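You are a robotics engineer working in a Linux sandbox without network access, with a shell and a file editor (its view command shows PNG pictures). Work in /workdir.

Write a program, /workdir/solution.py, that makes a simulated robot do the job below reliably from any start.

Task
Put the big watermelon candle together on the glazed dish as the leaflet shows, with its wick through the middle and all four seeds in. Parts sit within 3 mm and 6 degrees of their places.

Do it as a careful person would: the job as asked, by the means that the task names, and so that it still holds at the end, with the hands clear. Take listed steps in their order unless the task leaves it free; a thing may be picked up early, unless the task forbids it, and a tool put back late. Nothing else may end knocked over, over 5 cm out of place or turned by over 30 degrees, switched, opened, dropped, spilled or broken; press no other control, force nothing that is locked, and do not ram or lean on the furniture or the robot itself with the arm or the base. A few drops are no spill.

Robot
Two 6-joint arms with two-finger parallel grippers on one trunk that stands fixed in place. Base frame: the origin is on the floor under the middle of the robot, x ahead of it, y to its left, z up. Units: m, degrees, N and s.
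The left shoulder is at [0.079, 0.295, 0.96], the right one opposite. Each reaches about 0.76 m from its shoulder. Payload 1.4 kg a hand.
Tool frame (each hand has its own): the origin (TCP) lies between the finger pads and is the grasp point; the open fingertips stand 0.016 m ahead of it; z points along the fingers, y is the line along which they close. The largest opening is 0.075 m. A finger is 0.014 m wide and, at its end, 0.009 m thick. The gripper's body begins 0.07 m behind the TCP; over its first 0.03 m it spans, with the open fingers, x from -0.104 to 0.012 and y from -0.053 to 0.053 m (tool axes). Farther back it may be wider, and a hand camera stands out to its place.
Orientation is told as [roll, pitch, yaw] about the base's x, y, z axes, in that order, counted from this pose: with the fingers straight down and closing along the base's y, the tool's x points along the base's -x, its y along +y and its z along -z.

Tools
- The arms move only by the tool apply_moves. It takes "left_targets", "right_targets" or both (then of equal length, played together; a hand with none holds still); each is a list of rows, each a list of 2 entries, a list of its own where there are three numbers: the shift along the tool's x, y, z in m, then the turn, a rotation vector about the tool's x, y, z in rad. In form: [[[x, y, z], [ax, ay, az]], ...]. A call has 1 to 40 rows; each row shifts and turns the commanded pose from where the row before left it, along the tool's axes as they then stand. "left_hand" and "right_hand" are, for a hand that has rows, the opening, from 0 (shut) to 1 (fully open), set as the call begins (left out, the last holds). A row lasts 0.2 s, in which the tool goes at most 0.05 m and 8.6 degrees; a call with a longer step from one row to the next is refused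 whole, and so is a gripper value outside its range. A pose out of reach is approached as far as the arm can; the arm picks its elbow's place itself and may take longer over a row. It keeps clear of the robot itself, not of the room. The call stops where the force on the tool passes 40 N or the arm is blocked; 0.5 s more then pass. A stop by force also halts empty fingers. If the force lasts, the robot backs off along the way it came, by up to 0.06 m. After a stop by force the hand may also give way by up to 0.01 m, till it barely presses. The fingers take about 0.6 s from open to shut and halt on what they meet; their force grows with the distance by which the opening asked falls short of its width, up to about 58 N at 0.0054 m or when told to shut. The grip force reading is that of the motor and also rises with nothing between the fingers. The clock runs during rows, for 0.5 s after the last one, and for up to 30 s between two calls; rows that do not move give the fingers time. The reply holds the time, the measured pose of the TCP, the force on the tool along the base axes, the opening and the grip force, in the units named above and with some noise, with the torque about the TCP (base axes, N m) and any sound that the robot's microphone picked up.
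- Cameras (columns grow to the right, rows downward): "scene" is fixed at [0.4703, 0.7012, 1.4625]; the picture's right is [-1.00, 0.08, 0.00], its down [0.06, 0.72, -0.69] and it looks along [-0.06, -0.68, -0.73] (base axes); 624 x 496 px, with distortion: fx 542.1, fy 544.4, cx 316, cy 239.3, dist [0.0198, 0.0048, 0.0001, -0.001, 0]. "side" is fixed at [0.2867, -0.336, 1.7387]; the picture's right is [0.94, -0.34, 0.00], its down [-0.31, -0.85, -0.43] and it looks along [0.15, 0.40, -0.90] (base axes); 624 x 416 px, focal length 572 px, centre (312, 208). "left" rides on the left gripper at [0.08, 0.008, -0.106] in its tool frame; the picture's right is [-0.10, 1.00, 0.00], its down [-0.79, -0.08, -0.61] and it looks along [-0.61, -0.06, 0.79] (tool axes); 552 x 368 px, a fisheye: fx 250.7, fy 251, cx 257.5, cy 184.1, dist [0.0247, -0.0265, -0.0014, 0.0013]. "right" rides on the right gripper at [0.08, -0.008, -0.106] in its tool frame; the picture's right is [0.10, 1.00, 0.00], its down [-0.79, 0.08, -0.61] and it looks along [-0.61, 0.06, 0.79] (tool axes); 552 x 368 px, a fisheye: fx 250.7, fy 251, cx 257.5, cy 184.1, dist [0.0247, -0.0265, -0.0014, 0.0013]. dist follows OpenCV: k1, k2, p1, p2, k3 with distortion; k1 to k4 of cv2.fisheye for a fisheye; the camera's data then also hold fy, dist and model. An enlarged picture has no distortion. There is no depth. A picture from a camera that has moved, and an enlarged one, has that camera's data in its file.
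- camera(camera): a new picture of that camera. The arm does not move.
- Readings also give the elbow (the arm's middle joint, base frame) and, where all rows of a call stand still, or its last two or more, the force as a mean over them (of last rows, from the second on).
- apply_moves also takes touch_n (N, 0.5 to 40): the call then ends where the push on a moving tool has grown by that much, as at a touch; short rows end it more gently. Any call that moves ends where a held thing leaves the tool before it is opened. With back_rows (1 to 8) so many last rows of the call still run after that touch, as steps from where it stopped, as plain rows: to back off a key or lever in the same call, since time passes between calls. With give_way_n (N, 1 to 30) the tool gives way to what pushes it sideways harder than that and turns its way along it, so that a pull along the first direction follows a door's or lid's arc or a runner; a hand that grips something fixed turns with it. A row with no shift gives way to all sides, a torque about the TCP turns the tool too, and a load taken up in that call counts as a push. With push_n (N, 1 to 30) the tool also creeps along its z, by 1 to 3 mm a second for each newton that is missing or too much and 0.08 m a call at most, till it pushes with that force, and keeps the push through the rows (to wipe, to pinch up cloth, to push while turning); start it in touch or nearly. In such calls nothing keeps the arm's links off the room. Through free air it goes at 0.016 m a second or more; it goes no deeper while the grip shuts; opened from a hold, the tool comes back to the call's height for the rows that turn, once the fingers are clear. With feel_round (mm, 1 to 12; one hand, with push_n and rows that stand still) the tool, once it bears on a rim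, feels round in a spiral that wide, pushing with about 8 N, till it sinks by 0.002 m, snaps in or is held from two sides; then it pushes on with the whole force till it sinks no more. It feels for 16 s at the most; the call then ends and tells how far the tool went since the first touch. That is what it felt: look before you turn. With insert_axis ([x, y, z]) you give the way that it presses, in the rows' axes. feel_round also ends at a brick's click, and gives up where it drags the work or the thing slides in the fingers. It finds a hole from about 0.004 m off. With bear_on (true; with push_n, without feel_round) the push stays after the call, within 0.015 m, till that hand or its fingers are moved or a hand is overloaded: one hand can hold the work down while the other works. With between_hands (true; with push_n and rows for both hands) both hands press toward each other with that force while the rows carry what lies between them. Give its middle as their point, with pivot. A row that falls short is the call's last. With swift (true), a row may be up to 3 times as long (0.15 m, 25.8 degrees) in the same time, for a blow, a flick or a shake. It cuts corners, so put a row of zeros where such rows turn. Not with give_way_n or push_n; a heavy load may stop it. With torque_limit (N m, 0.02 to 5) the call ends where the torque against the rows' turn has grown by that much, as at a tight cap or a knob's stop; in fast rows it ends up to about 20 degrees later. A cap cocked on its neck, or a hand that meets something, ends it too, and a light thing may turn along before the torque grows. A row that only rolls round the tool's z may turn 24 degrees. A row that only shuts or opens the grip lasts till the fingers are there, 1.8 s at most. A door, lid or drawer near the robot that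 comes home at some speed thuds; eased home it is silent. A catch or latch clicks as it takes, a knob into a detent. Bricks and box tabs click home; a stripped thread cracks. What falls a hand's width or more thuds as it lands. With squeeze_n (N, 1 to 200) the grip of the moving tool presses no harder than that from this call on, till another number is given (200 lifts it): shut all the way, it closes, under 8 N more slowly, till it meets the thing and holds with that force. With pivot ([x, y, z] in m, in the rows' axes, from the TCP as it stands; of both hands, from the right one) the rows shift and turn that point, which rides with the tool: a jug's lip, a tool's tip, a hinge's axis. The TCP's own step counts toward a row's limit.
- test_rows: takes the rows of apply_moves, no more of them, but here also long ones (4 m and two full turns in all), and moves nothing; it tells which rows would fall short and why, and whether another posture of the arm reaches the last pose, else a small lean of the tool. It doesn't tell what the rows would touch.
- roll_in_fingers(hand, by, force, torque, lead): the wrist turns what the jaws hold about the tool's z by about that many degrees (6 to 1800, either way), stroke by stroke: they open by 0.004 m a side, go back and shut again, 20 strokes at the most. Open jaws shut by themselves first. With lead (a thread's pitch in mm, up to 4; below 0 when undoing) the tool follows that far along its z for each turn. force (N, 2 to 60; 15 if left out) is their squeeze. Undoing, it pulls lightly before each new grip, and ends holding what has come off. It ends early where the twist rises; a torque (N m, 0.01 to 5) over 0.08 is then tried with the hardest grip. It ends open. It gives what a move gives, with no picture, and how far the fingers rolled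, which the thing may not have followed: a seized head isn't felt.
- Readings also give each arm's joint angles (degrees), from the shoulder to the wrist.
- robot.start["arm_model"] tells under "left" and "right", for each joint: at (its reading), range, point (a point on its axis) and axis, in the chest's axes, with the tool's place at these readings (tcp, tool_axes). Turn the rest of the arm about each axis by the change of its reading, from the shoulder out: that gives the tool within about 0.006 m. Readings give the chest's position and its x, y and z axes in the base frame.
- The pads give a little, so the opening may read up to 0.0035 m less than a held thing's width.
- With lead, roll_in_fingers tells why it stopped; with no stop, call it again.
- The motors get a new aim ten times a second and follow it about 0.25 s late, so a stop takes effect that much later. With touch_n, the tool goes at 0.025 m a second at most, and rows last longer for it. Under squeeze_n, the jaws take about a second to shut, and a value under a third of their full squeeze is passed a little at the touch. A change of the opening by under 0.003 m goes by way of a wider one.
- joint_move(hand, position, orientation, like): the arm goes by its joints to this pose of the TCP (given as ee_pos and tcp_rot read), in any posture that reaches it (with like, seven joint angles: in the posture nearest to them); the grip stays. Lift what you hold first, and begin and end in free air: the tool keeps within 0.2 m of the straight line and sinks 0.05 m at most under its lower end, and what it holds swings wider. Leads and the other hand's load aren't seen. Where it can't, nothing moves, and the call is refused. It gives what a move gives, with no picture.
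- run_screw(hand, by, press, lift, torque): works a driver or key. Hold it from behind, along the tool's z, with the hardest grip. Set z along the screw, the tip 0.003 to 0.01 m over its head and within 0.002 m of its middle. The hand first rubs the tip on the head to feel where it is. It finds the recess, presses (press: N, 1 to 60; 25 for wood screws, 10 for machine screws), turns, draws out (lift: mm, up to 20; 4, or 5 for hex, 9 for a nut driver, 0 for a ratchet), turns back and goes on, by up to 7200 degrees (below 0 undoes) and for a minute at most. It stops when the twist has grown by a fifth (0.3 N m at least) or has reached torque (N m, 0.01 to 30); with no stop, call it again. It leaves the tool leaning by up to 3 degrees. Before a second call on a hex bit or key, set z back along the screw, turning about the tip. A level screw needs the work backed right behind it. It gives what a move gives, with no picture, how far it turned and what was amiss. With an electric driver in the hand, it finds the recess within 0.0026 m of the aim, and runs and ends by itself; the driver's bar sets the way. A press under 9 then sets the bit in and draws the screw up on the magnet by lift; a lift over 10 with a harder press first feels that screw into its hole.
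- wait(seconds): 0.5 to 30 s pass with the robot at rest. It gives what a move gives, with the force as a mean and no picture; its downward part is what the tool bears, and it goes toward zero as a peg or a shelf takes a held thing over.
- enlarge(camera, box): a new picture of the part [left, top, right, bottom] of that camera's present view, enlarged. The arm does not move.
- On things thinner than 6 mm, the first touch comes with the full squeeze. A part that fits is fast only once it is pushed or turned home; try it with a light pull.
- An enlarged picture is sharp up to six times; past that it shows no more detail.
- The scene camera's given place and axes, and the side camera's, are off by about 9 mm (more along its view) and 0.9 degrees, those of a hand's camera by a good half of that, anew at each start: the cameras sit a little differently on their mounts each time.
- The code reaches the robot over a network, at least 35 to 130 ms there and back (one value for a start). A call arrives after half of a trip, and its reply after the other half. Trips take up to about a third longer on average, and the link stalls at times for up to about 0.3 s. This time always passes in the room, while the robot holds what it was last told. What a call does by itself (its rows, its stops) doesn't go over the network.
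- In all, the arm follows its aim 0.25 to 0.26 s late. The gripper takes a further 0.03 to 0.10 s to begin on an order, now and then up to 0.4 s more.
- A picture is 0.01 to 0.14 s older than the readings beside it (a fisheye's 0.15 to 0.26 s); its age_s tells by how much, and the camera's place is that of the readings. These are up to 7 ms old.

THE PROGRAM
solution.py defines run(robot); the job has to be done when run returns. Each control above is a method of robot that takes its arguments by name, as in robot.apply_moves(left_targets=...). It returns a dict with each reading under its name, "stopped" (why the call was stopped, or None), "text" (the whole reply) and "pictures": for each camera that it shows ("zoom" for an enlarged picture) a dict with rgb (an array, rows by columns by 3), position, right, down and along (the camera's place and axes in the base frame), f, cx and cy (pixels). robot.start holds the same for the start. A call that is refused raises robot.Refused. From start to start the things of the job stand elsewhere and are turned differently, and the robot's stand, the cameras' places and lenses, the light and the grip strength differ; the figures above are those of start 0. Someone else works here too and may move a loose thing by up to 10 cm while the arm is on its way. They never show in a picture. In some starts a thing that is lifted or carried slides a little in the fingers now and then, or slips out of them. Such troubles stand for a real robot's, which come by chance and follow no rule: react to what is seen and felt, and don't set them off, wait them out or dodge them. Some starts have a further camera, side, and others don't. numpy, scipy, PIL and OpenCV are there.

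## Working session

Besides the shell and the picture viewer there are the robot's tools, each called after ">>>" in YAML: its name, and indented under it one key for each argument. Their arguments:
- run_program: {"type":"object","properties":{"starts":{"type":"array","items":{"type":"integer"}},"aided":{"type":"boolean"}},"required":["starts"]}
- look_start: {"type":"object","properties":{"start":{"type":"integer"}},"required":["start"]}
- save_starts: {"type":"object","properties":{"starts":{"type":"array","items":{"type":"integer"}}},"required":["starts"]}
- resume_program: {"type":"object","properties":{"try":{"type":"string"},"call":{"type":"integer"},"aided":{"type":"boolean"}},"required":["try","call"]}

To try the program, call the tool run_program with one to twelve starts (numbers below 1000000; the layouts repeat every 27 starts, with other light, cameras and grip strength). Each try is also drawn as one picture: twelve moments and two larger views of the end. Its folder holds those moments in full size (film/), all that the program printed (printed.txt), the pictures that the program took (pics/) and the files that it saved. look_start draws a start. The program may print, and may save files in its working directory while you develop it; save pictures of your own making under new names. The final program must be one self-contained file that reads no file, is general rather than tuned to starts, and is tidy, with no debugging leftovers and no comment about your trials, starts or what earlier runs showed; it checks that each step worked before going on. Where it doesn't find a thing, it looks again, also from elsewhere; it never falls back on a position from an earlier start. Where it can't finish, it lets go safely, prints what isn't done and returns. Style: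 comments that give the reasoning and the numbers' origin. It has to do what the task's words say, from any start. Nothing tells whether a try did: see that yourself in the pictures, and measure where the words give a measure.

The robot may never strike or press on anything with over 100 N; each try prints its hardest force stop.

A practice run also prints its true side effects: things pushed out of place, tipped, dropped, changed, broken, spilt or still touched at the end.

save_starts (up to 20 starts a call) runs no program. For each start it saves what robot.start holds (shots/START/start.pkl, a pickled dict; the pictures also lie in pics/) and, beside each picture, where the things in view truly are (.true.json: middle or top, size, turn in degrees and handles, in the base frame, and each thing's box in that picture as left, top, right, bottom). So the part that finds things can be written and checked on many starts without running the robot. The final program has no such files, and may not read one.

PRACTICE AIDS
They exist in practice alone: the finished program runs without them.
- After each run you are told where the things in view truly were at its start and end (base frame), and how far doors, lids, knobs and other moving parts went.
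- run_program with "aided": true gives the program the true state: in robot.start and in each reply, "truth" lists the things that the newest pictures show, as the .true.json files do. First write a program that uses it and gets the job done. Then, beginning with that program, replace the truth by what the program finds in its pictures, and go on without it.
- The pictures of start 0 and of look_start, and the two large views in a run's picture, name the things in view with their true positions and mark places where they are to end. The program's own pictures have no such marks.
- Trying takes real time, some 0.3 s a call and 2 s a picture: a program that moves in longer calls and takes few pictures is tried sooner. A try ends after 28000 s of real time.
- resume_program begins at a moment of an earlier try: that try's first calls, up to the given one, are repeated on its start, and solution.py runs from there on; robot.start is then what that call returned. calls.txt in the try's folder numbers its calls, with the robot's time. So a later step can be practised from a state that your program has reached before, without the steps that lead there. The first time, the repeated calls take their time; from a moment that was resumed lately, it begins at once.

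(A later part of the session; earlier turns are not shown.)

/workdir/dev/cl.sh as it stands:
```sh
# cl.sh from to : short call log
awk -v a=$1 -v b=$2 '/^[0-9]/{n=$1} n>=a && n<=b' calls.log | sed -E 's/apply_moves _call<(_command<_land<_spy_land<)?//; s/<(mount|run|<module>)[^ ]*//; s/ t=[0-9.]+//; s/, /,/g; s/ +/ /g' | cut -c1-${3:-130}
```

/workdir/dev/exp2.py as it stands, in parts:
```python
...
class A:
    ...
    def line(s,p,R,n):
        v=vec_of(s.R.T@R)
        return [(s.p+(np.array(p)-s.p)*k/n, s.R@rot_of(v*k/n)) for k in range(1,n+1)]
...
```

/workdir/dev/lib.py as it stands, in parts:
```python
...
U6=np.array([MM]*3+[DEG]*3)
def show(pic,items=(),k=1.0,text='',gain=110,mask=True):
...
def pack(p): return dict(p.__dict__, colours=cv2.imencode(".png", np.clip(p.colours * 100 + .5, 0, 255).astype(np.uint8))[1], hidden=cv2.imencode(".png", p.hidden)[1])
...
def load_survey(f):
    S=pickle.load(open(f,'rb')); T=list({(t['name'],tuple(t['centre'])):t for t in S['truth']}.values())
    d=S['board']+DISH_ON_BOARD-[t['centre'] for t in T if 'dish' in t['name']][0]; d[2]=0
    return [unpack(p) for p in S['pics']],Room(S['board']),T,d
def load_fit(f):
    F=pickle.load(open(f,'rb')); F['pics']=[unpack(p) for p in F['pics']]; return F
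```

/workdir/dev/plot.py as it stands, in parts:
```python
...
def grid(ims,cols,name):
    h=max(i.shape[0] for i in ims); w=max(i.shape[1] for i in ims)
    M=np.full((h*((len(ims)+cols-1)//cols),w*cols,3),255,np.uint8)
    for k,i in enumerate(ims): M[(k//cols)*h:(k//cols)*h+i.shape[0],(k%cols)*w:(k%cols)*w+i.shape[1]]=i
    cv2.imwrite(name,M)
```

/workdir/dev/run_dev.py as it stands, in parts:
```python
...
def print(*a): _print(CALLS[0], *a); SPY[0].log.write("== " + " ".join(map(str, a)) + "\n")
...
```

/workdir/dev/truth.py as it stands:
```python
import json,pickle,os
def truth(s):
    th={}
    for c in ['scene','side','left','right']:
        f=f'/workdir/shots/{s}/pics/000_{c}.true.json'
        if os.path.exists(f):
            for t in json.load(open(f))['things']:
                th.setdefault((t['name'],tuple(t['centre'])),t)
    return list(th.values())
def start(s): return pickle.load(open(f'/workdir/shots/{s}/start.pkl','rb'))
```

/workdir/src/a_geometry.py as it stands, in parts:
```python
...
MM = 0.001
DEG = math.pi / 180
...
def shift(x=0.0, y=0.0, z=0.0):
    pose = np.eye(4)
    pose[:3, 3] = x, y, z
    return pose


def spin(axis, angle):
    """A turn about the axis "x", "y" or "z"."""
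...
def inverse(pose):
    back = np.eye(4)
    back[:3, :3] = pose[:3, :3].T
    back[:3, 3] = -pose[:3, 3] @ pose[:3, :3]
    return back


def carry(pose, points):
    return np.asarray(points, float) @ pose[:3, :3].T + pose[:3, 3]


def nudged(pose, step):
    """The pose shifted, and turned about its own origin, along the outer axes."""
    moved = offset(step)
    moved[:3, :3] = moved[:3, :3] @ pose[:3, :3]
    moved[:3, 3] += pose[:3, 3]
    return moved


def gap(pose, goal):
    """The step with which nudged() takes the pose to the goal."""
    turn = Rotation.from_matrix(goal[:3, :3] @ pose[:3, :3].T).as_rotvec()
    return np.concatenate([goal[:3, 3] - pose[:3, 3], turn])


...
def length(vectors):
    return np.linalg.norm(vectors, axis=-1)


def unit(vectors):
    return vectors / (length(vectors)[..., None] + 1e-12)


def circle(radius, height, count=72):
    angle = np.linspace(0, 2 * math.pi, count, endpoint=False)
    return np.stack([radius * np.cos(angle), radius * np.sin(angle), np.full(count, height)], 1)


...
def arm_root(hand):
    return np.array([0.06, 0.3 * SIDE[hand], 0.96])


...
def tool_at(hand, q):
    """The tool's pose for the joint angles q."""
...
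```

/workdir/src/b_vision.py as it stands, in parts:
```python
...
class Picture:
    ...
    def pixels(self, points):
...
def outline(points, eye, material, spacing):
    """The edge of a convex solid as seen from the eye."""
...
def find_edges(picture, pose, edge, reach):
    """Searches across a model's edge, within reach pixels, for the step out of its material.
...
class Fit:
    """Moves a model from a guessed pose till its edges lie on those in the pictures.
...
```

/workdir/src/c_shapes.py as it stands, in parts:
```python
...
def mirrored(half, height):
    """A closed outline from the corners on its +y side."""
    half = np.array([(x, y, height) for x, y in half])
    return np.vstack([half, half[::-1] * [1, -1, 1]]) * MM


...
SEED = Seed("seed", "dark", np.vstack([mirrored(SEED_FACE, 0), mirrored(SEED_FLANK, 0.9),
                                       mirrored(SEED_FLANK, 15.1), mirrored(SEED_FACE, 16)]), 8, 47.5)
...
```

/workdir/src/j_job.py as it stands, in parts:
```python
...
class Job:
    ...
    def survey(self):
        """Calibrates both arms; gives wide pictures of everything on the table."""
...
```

View /tmp/m.png

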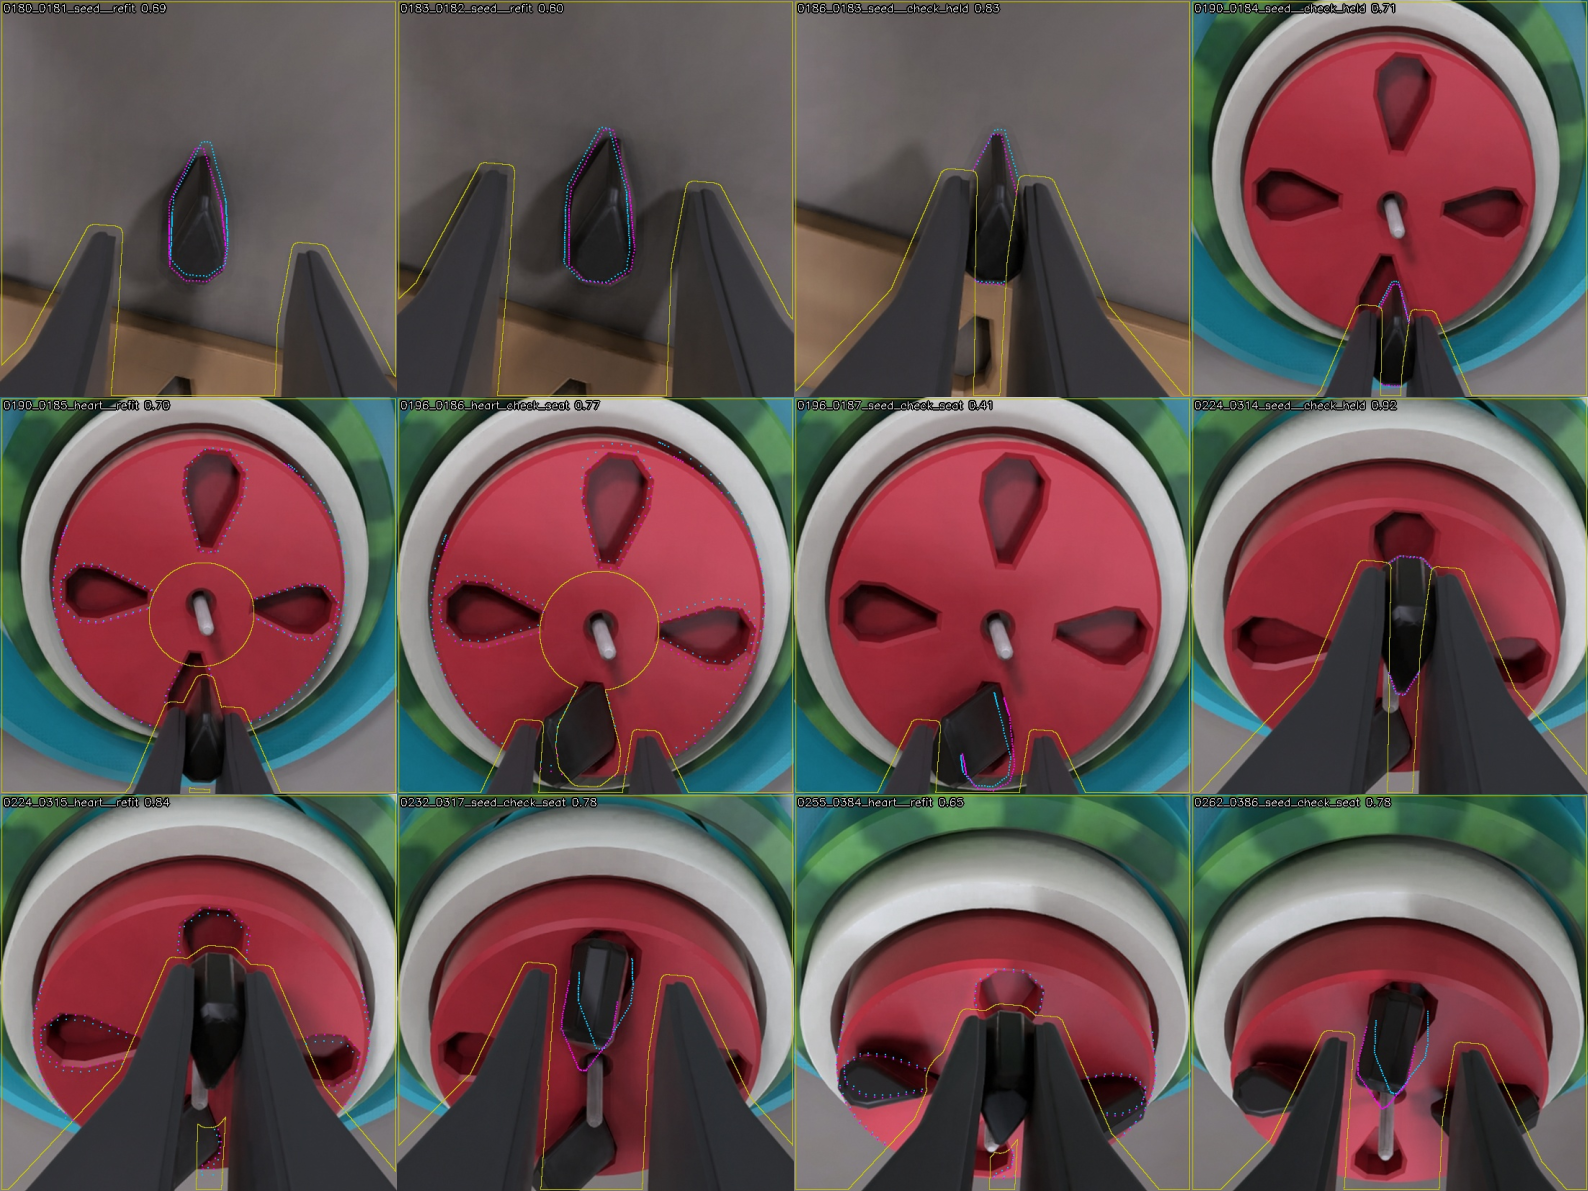

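```bash
cd /workdir/dev && cat > s1.py <<'E'
from lib import *
fs=[f for r in ('1','3','4') for f in sorted(glob.glob(f'../runs/019_start{r}/fit_*seed_re*.pkl')+glob.glob(f'../runs/019_start{r}/fit_*seed__refit.pkl'))]
ims=[]
for f in fs:
    R=f.split('/')[2]; d=load_survey(f'../runs/{R}/survey.pkl')[3] if 'R0' not in globals() or R!=R0 else d; R0=R
    F=load_fit(f); p=F['pics'][0]; m=carry(F['pose'],SEED.middle)-d
    ts=[t for t in F['truth'] if 'seed' in t['name']]
    if not ts: continue
    t=min(ts,key=lambda t:length(m-t['centre']))
    if t['tilt']>1 or length(m-t['centre'])>.008: continue
    g=shift(*(np.array(t['centre'])+d-[0,0,.008]))@spin('z',t['yaw']*DEG+math.pi)
    fit=Fit([p],SEED.edges,g,np.array([3*MM,3*MM,1e-5,1e-5,1e-5,5*DEG]),4*MM)
    fz=Fit([p],SEED.edges,fit.pose,np.array([9*MM,9*MM,9*MM,1e-5,1e-5,5*DEG]),1.5*MM)
    print(R,f.split('fit_')[1][:-4],f'{fit.support:.2f}',gap(g,fit.pose)/U6,f'{fz.support:.2f}',gap(g,fz.pose)[2]/MM, length(p.eye-m))
    im=show(p,[(SEED.edges,fit.pose)],1,'',gain=260,mask=False); c=p.pixels(carry(fit.pose,SEED.middle)).astype(int)
    im=cv2.copyMakeBorder(im,200,200,200,200,0)[c[1]+200-150:c[1]+350,c[0]+200-110:c[0]+310]; ims.append(im)
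grid(ims[:28],7,'/tmp/m.png')
E
OMP_NUM_THREADS=1 python3 s1.py
```

```text
019_start1 0165_0140_seed_recognise 0.66 [-0.22  1.07 -0.    0.   -0.   -0.49] 0.72 -6.394889224814904 0.18824440428169936
019_start1 0168_0153_seed_recognise 0.92 [ 0.06  0.58 -0.    0.   -0.   -2.79] 0.93 -2.442406885725501 0.18625594822683098
019_start1 0171_0166_seed_recognise 0.67 [-0.29 -0.25 -0.   -0.    0.   -0.07] 0.81 -4.022668857189937 0.18721941312217627
019_start1 0174_0179_seed_recognise 0.88 [ 0.42  0.53 -0.    0.   -0.   -0.21] 0.93 -5.071461726026794 0.18568782664717404
019_start1 0180_0181_seed__refit 0.63 [-0.23 -0.57 -0.   -0.   -0.   -4.72] 0.61 -1.052284345079868 0.15760029062465028
019_start1 0183_0182_seed__refit 0.60 [-0.62  0.   -0.   -0.   -0.   -3.35] 0.64 -0.5509255758813225 0.1389754822197789
019_start1 0214_0311_seed__refit 0.82 [-0.3  -0.07 -0.    0.    0.    1.08] 0.93 -3.423144071732054 0.1611586438322467
019_start1 0217_0312_seed__refit 0.89 [-0.18  0.38 -0.    0.    0.    0.59] 0.92 -2.279666909978939 0.14225516390177878
019_start1 0244_0380_seed__refit 0.73 [-1.03  0.08 -0.   -0.    0.    3.36] 0.92 -6.433955007782988 0.1615576328829219
019_start1 0247_0381_seed__refit 0.87 [ 0.65  0.81 -0.    0.   -0.    0.71] 0.94 -4.4742519633027555 0.1428001135082221
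019_start3 0170_0092_seed_recognise 0.79 [-0.88 -1.36 -0.   -0.    0.    2.53] 1.00 -6.491244750763792 0.19872720492941603
019_start3 0173_0153_seed_recognise 0.76 [-0.54  0.05 -0.   -0.    0.   -3.78] 0.68 -7.121730984422259 0.18741842791920116
019_start3 0176_0166_seed_recognise 0.93 [ 0.03  0.85 -0.   -0.    0.   -2.21] 0.92 -0.41540715829369024 0.18507806921657438
019_start3 0179_0179_seed_recognise 0.88 [-0.01  0.58  0.   -0.   -0.    2.31] 0.93 1.727148204253126 0.17626918104338002
019_start3 0207_0368_seed_recognise 0.65 [ 0.94 -0.36 -0.    0.    0.    7.31] 0.75 -3.4138420458368346 0.19240263479817665
019_start3 0213_0370_seed__refit 0.69 [-0.05  0.11 -0.    0.   -0.    1.85] 0.93 -3.2912990132872855 0.1608565599174378
019_start3 0217_0371_seed__refit 0.80 [ 0.21 -0.59 -0.    0.   -0.    1.65] 0.93 -3.211541211269542 0.14571300834488118
019_start3 0243_0439_seed__refit 0.87 [ 0.61  0.12 -0.   -0.    0.   -0.2 ] 0.92 -4.056239654670946 0.16236728043733528
019_start3 0246_0440_seed__refit 0.76 [ 1.02  0.59 -0.   -0.    0.   -0.15] 0.86 -4.398659474466826 0.14450713672392798
019_start3 0290_0634_seed__refit 0.60 [-0.08  0.82 -0.   -0.    0.    4.56] 0.58 -8.30630367122498 0.1609342445333467
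019_start3 0293_0635_seed__refit 0.61 [-0.8  -0.12 -0.   -0.   -0.    4.21] 0.62 -3.4567411859661723 0.14235190023739697
019_start3 0355_0833_seed__refit 0.88 [-0.04  0.   -0.   -0.   -0.   -0.25] 0.98 -5.702066313125864 0.16484758789197285
019_start3 0359_0834_seed__refit 0.85 [-0.18  1.07 -0.   -0.   -0.    0.53] 0.95 -4.672789266926047 0.14726115353210895
019_start3 0383_0900_seed_recognise 0.55 [ 0.57 -0.39 -0.   -0.    0.   -1.92] 0.56 -7.044934900861999 0.1864704831322929
019_start3 0386_0961_seed_recognise 0.47 [ 1.03 -0.35 -0.   -0.    0.    0.89] 0.46 -11.450693411388269 0.18465012722444354
019_start4 0225_0159_seed_recognise 0.77 [ 1.85 -0.1  -0.    0.    0.   -4.38] 0.73 -0.7882325439689808 0.18569596339114577
019_start4 0228_0220_seed_recognise 0.82 [ 0.98 -0.12 -0.   -0.    0.   -0.7 ] 0.86 -1.9033791538778377 0.18884399223654305
019_start4 0231_0233_seed_recognise 0.76 [ 1.13  1.45 -0.   -0.   -0.    3.03] 0.96 -5.341834773320175 0.1888575054960081
019_start4 0234_0294_seed_recognise 0.71 [-0.52  1.38 -0.   -0.    0.   -4.97] 0.82 -3.743568624866911 0.19609422640111057
019_start4 0241_0296_seed__refit 0.61 [-0.41  0.86  0.   -0.    0.    4.15] 0.63 -2.1722681246143516 0.17183882223860578
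019_start4 0245_0297_seed__refit 0.67 [-0.42  0.76 -0.   -0.   -0.    5.96] 0.63 -3.308305401311329 0.15361456561419493
```

View /tmp/m.png

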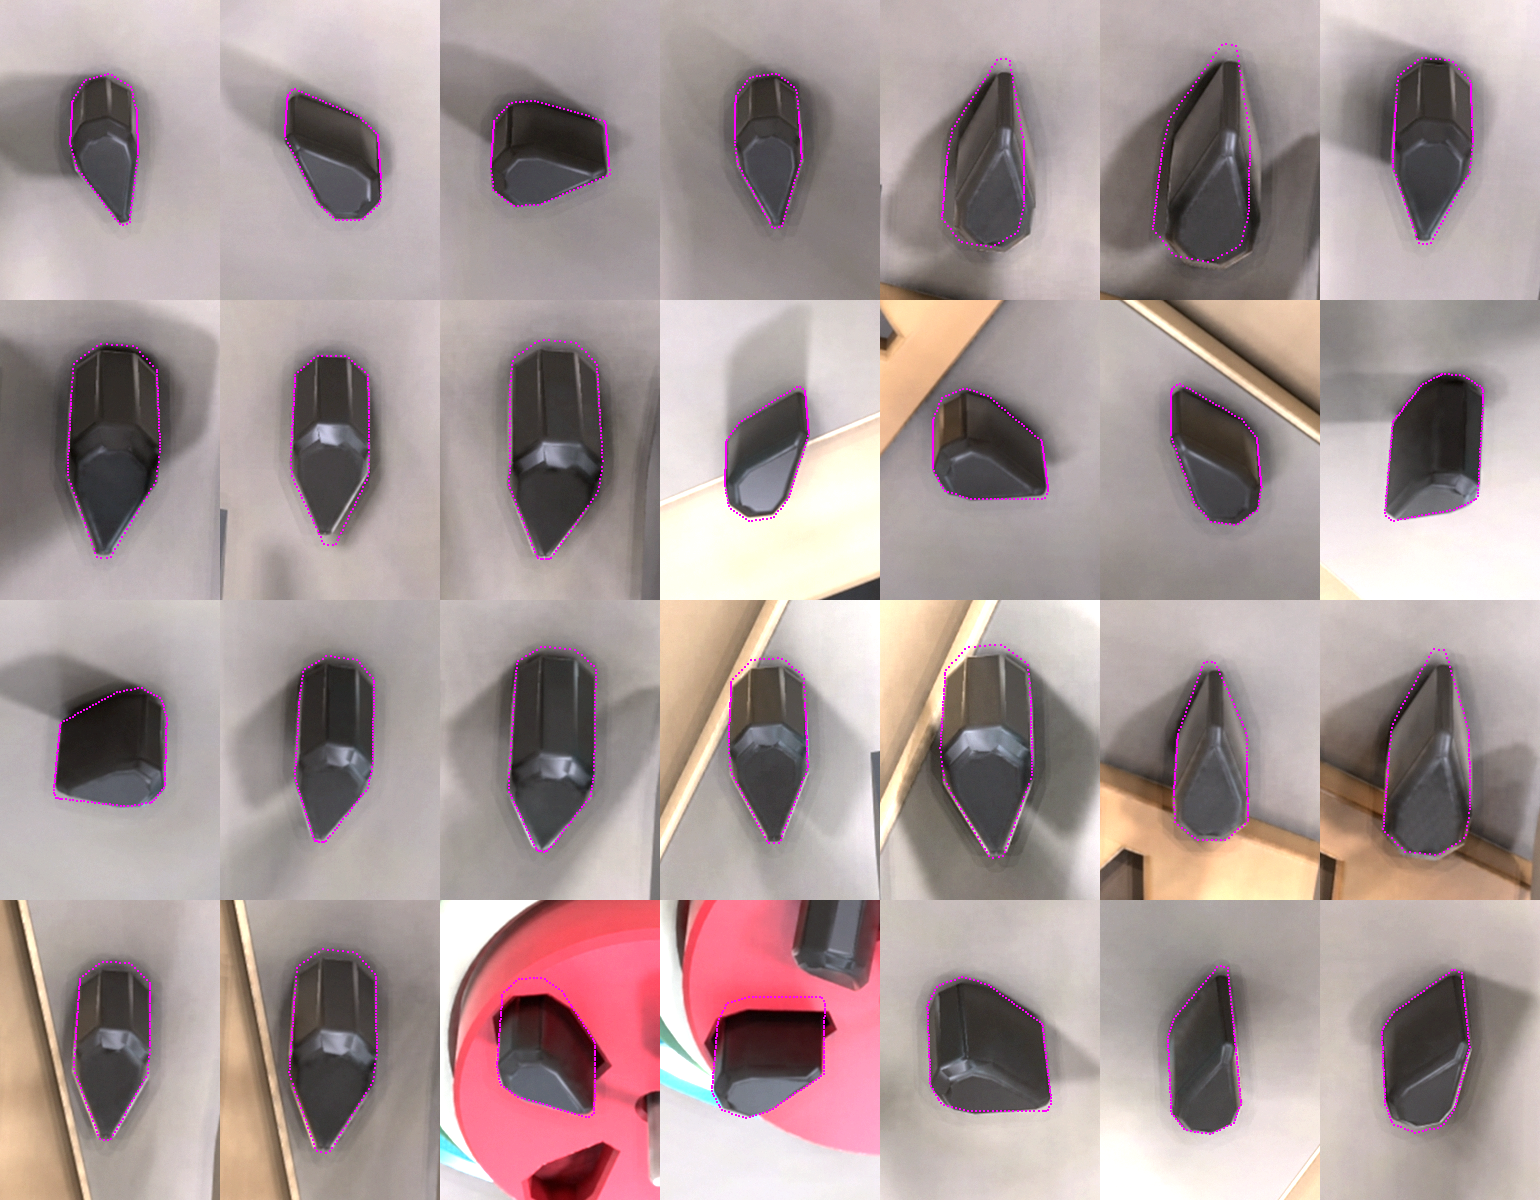

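```bash
cd /workdir/dev && cat > s2.py <<'E'
from lib import *
from scipy.optimize import least_squares
fs=[f for r in ('1','3','4') for f in sorted(glob.glob(f'../runs/019_start{r}/fit_*seed_re*.pkl')+glob.glob(f'../runs/019_start{r}/fit_*seed__refit.pkl'))]
S=[]
for f in fs:
    R=f.split('/')[2]; d=load_survey(f'../runs/{R}/survey.pkl')[3] if 'R0' not in globals() or R!=R0 else d; R0=R
    F=load_fit(f); p=F['pics'][0]; m=carry(F['pose'],SEED.middle)-d
    ts=[t for t in F['truth'] if 'seed' in t['name']]
    if not ts: continue
    t=min(ts,key=lambda t:length(m-t['centre']))
    if t['tilt']>1 or length(m-t['centre'])>.008 or t['centre'][2]>.76: continue
    g=shift(*(np.array(t['centre'])+d-[0,0,.008]))@spin('z',t['yaw']*DEG+math.pi)
    S.append([f,p,g])
pickle.dump([[f,pack(p),g] for f,p,g in S],open('seeds.pkl','wb'))
def solid(v):
    fl=[(v[0],v[1]),(v[2],v[4]),(v[3],v[4]),(v[5],v[6])]
    def face(s,ix): return [(x*s[0]+s[2],y*s[1]) for x,y in fl]
    return np.vstack([mirrored(face(v[7:10],0),0),mirrored(fl,v[10]),mirrored(fl,16-v[11]),mirrored(face(v[12:15],0),16)])
v0=np.array([7.35,.6,-1.7,-5,4,-7.35,1.66, .8,.7,0, 2,.9, .88,.78,0]); sd=np.array([.3,.3,.5,.5,.2,.3,.4,.15,.15,.6,1.5,.4,.08,.08,.3])
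v=v0.copy(); poses=[g for f,p,g in S]
for it in range(4):
    so=solid(v); ed=lambda eye:[outline(so,eye,'dark',.5*MM)]; obs=[]
    for i,(f,p,g) in enumerate(S):
        fit=max((Fit([p],ed,nudged(g,[dx*MM,dy*MM,0,0,0,0]),np.array([2*MM,2*MM,1e-5,1e-5,1e-5,2*DEG]),1.2*MM) for dx,dy in ((0,0),(1,0),(-1,0),(0,1),(0,-1))),key=lambda f:f.support) if it==0 else Fit([p],ed,poses[i],np.array([2*MM,2*MM,1e-5,1e-5,1e-5,2*DEG]),.8*MM)
        poses[i]=fit.pose; pts,n,pl,found=find_edges(p,fit.pose,ed(carry(inverse(fit.pose),p.eye))[0],6); obs.append((pl[found],fit.support))
    def res(x):
        so=solid(x[:15]); out=[(x[:15]-v0)/sd*1.5]
        for i,(f,p,g) in enumerate(S):
            e=x[15+4*i:19+4*i]; po=nudged(poses[i],[e[0]*MM,e[1]*MM,e[2]*MM,0,0,e[3]*DEG]); uv=p.pixels(carry(po,so)); h=uv[cv2.convexHull(uv.astype(np.float32),returnPoints=False)[:,0]]
            s=np.roll(h,-1,0)-h; nn=unit(s)[:,::-1]*[1,-1]; nn*=np.sign(np.sum(nn*(h-h.mean(0)),1))[:,None]
            out+=[((obs[i][0][:,None]-h)*nn).sum(-1).max(1),[e[2]/.3,gap(g,po)[5]/DEG/.6]]
        return np.concatenate(out)
    r=least_squares(res,np.append(v,np.zeros(4*len(S))),loss='cauchy',f_scale=1,max_nfev=12); v=r.x[:15]
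    print(v,np.mean([o[1] for o in obs]),np.median(np.abs(r.fun)))
print(solid(v)[[0,1,2,3,8,9,10,11,16,24,25,26,27]]/MM)
so=solid(v); ims=[]
for (f,p,g),po in zip(S,poses):
    im=show(p,[(ed,po)],1,'',gain=260,mask=False); c=p.pixels(carry(po,SEED.middle)).astype(int)
    ims.append(cv2.copyMakeBorder(im,200,200,200,200,0)[c[1]+200-140:c[1]+340,c[0]+200-90:c[0]+290])
grid(ims[:24],8,'/tmp/m.png'); print(np.array([o[1] for o in obs]))
E
OMP_NUM_THREADS=1 python3 s2.py
```

```text
[ 7.    0.54 -1.59 -5.07  3.94 -7.28  1.61  0.9   0.95  0.25  1.84  1.28  0.79  0.81  0.03] 0.7801774536376156 0.43235558384136435
[ 6.93  0.54 -1.61 -5.06  3.93 -7.28  1.6   0.9   0.96  0.29  1.68  1.41  0.77  0.78 -0.  ] 0.8477024542408356 0.43424184991239295
[ 6.96  0.56 -1.58 -5.07  3.93 -7.28  1.56  0.88  0.98  0.25  1.72  1.44  0.77  0.78  0.  ] 0.8494387306927516 0.4337435070861594
[ 6.95  0.56 -1.58 -5.07  3.93 -7.28  1.6   0.88  0.98  0.2   1.73  1.43  0.77  0.78  0.01] 0.8514662413585801 0.4512103891062025
[[ 6.34  0.55  0.  ]
 [-1.19  3.86  0.  ]
 [-4.27  3.86  0.  ]
 [-6.23  1.57  0.  ]
 [ 6.95  0.56  1.73]
 [-1.58  3.93  1.73]
 [-5.07  3.93  1.73]
 [-7.28  1.6   1.73]
 [ 6.95  0.56 14.57]
 [ 5.39  0.43 16.  ]
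 [-1.21  3.05 16.  ]
 [-3.92  3.05 16.  ]
 [-5.63  1.24 16.  ]]
[0.72 0.99 0.95 0.92 0.67 0.56 0.93 0.91 0.92 0.96 0.94 0.86 0.93 0.95 0.81 0.89 0.91 0.97 0.89 0.64 0.64 0.98 0.98 0.98 0.86 0.81 0.93 0.6  0.6 ]
```

View /tmp/m.png

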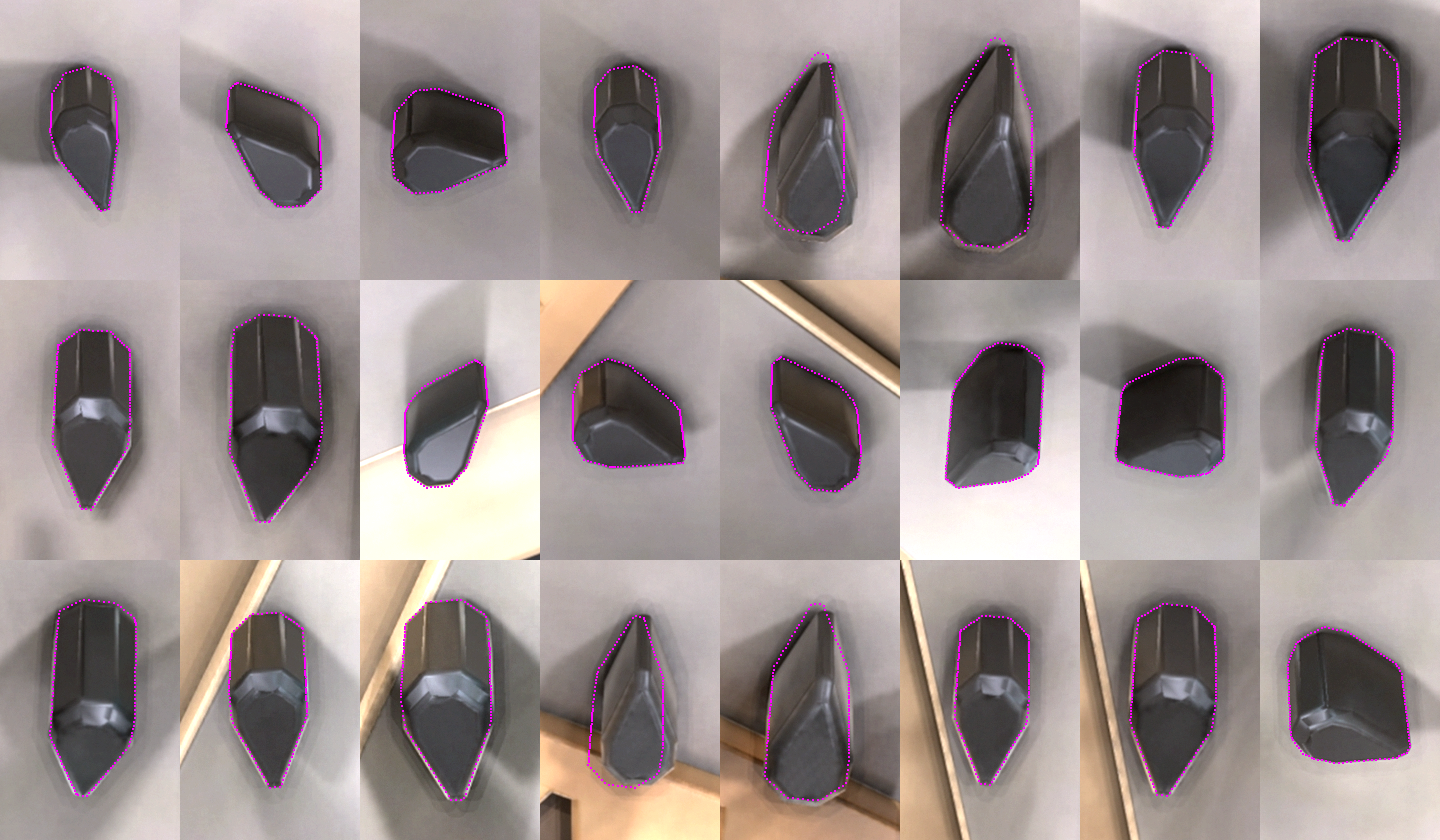

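```bash
cd /workdir/dev && cat > l1.py <<'E'
from lib import *
import sys
rows=[]
for ri,r in enumerate(sys.argv[1:]):
    for L in pickle.load(open(f'../runs/{r}/lands.pkl','rb')):
        q=L['q']; T=tool_at(L['hand'],q); c=carry(T,[-.03,0,-.12])-arm_root(L['hand']); reach=length(c[:2])
        for j in range(6):
            t=L['end'][j]-L['start'][j]
            if abs(t)>.9*DEG: rows.append((ri*2+(L['hand']=='left'),j,t/DEG,(L['leads'][int(t<0),j]+L['end'][j]-q[j])/DEG,reach,L['learning'],L['call'],q[1],q[1]+q[2],q[1]+q[2]+q[3],(q[j]-L['end'][j])/DEG,L['held'] is not None))
A=np.array(rows); pickle.dump(A,open('/tmp/A.pkl','wb'))
im=np.full((900,1500,3),255,np.uint8); cols=[(255,0,0),(0,160,0),(0,0,255),(0,160,200),(200,0,200),(0,0,0),(200,200,0),(120,120,120)]*3
for j in range(6):
    x0,y0=(j%3)*500,(j//3)*450
    for v in range(-3,4): cv2.line(im,(x0,y0+225-v*70),(x0+480,y0+225-v*70),(220,220,220))
    for a in A[A[:,1]==j]: cv2.circle(im,(int(x0+(a[4]-.1)*1000),int(y0+225-a[3]*70)),3 if a[5]!=.15 else 1,cols[int(a[0])],-1 if a[5] else 1)
    for s in (1,-1):
        B=A[(A[:,1]==j)&(A[:,2]*s>0)&(A[:,5]>0)]; X=np.column_stack([np.ones(len(B)),B[:,4]-.3]); c=np.linalg.lstsq(X,B[:,3],rcond=None)[0]
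        print(j,s,len(B),c,'sd',np.std(B[:,3]).round(2),np.std(B[:,3]-X@c).round(2),'miss rms',np.sqrt(np.mean(B[:,10]**2)).round(2))
cv2.imwrite('/tmp/m.png',im)
E
OMP_NUM_THREADS=1 python3 l1.py 019_start1 019_start3 019_start4 019_start24; cd ../runs/019_start4; sh ../../dev/cl.sh 60 67 150;  sh ../../dev/cl.sh 91 96 150
```

```text
0 1 165 [ 0.64 -0.13] sd 0.36 0.36 miss rms 0.35
0 -1 161 [-1.7  4.5] sd 2.94 2.92 miss rms 2.98
1 1 236 [ 2.38 -3.62] sd 2.79 2.78 miss rms 2.73
1 -1 216 [-1.7  -3.44] sd 1.17 1.14 miss rms 1.17
2 1 235 [ 1.06 -2.55] sd 1.52 1.5 miss rms 1.5
2 -1 219 [-4.66 17.08] sd 8.15 8.07 miss rms 8.21
3 1 216 [ 2.84 -5.25] sd 5.13 5.12 miss rms 5.13
3 -1 254 [-1.39  2.25] sd 1.04 1.03 miss rms 0.98
4 1 114 [ 1.43 -1.81] sd 1.11 1.1 miss rms 1.11
4 -1 121 [-1.38  0.18] sd 1.6 1.6 miss rms 1.57
5 1 185 [  4.41 -16.89] sd 12.7 12.64 miss rms 12.86
5 -1 172 [-3.74 11.03] sd 16.23 16.2 miss rms 16.29
60 step<settle left n=12 p=[0.5176,0.3682,0.7939] F=[-1.4,-0.3,0.4] w=0.0256 g=0.1 
 turn 0.0 0.0 0.7 -0.7 0.0 -0.7 miss 0.08 -0.04 -0.12 0.06 -0.07 -0.00 mm [0.5 0.6 0.9]
61 enlarge zoom<take<move_one<_spy_move<build 
62 open_to<take<move_one<_spy_move<build left n=3 p=[0.5176,0.3684,0.794] F=[-1.7,-0.2,-0.7] w=0.0087 g=29.7 
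63 step<rise left n=13 p=[0.5156,0.3672,0.805] F=[1.6,0.6,-2.1] w=0.0087 g=29.5 
 turn 0.0 -2.6 0.0 1.9 0.0 0.2 miss -0.03 1.31 -0.21 -0.17 -0.07 0.04 mm [-1.5 -0.9 -9.2]
64 enlarge zoom<take<move_one<_spy_move<build 
65 glide<_travel left n=9 p=[0.5149,0.3684,0.8578] F=[4.7,1.7,-0.6] w=0.0087 g=29.9 
 turn -0.0 -3.6 -7.4 11.0 0.1 -0.0 miss -0.02 1.05 -0.26 0.02 0.52 -0.19 mm [-1. 1.1 -7.5]
66 glide<_travel left n=18 p=[0.4256,0.1598,0.8739] F=[-2.7,1.6,0.1] w=0.0001 g=35.6 stopped in row 12 (left hand): the held thing left the tool; the 
== the rind slipped out of the fingers
67 open_to<withdraw<recover<_spy_recover<build left n=3 p=[0.4261,0.1634,0.8741] F=[-3.5,0.7,-0.6] w=0.0101 g=0.1 
91 step<settle left n=16 p=[0.4772,0.304,0.794] F=[-0.9,-0.7,0.0] w=0.0248 g=0.1 
 turn 0.0 2.8 0.0 -1.7 -0.7 -0.7 miss -0.06 -0.36 0.11 -0.49 0.13 0.42 mm [ 2.4 -0.1 1.8]
92 step<settle left n=12 p=[0.47,0.3027,0.7901] F=[-3.5,-1.0,0.2] w=0.0248 g=0.1 
 turn 0.0 0.0 0.7 0.0 0.0 -0.7 miss -0.06 -0.02 0.77 0.01 -0.05 0.24 mm [-4.5 -1.2 -2.3]
93 step<settle left n=12 p=[0.4745,0.3039,0.7925] F=[3.9,0.2,0.2] w=0.0248 g=0.1 
 turn 0.0 0.0 -0.8 0.0 0.0 -0.7 miss 0.04 -0.04 0.06 -0.08 0.05 0.18 mm [0.1 0.3 0. ]
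94 enlarge zoom<take<move_one<_spy_move<build 
95 open_to<take<move_one<_spy_move<build left n=3 p=[0.4745,0.3042,0.7923] F=[0.3,-0.2,-0.6] w=0.0091 g=28.8 
96 step<rise left n=13 p=[0.475,0.3042,0.8066] F=[-1.0,0.7,-0.3] w=0.0001 g=30.1 stopped in row 9 (left hand): the held thing left the tool; the comma
== the rind slipped out of the fingers
```

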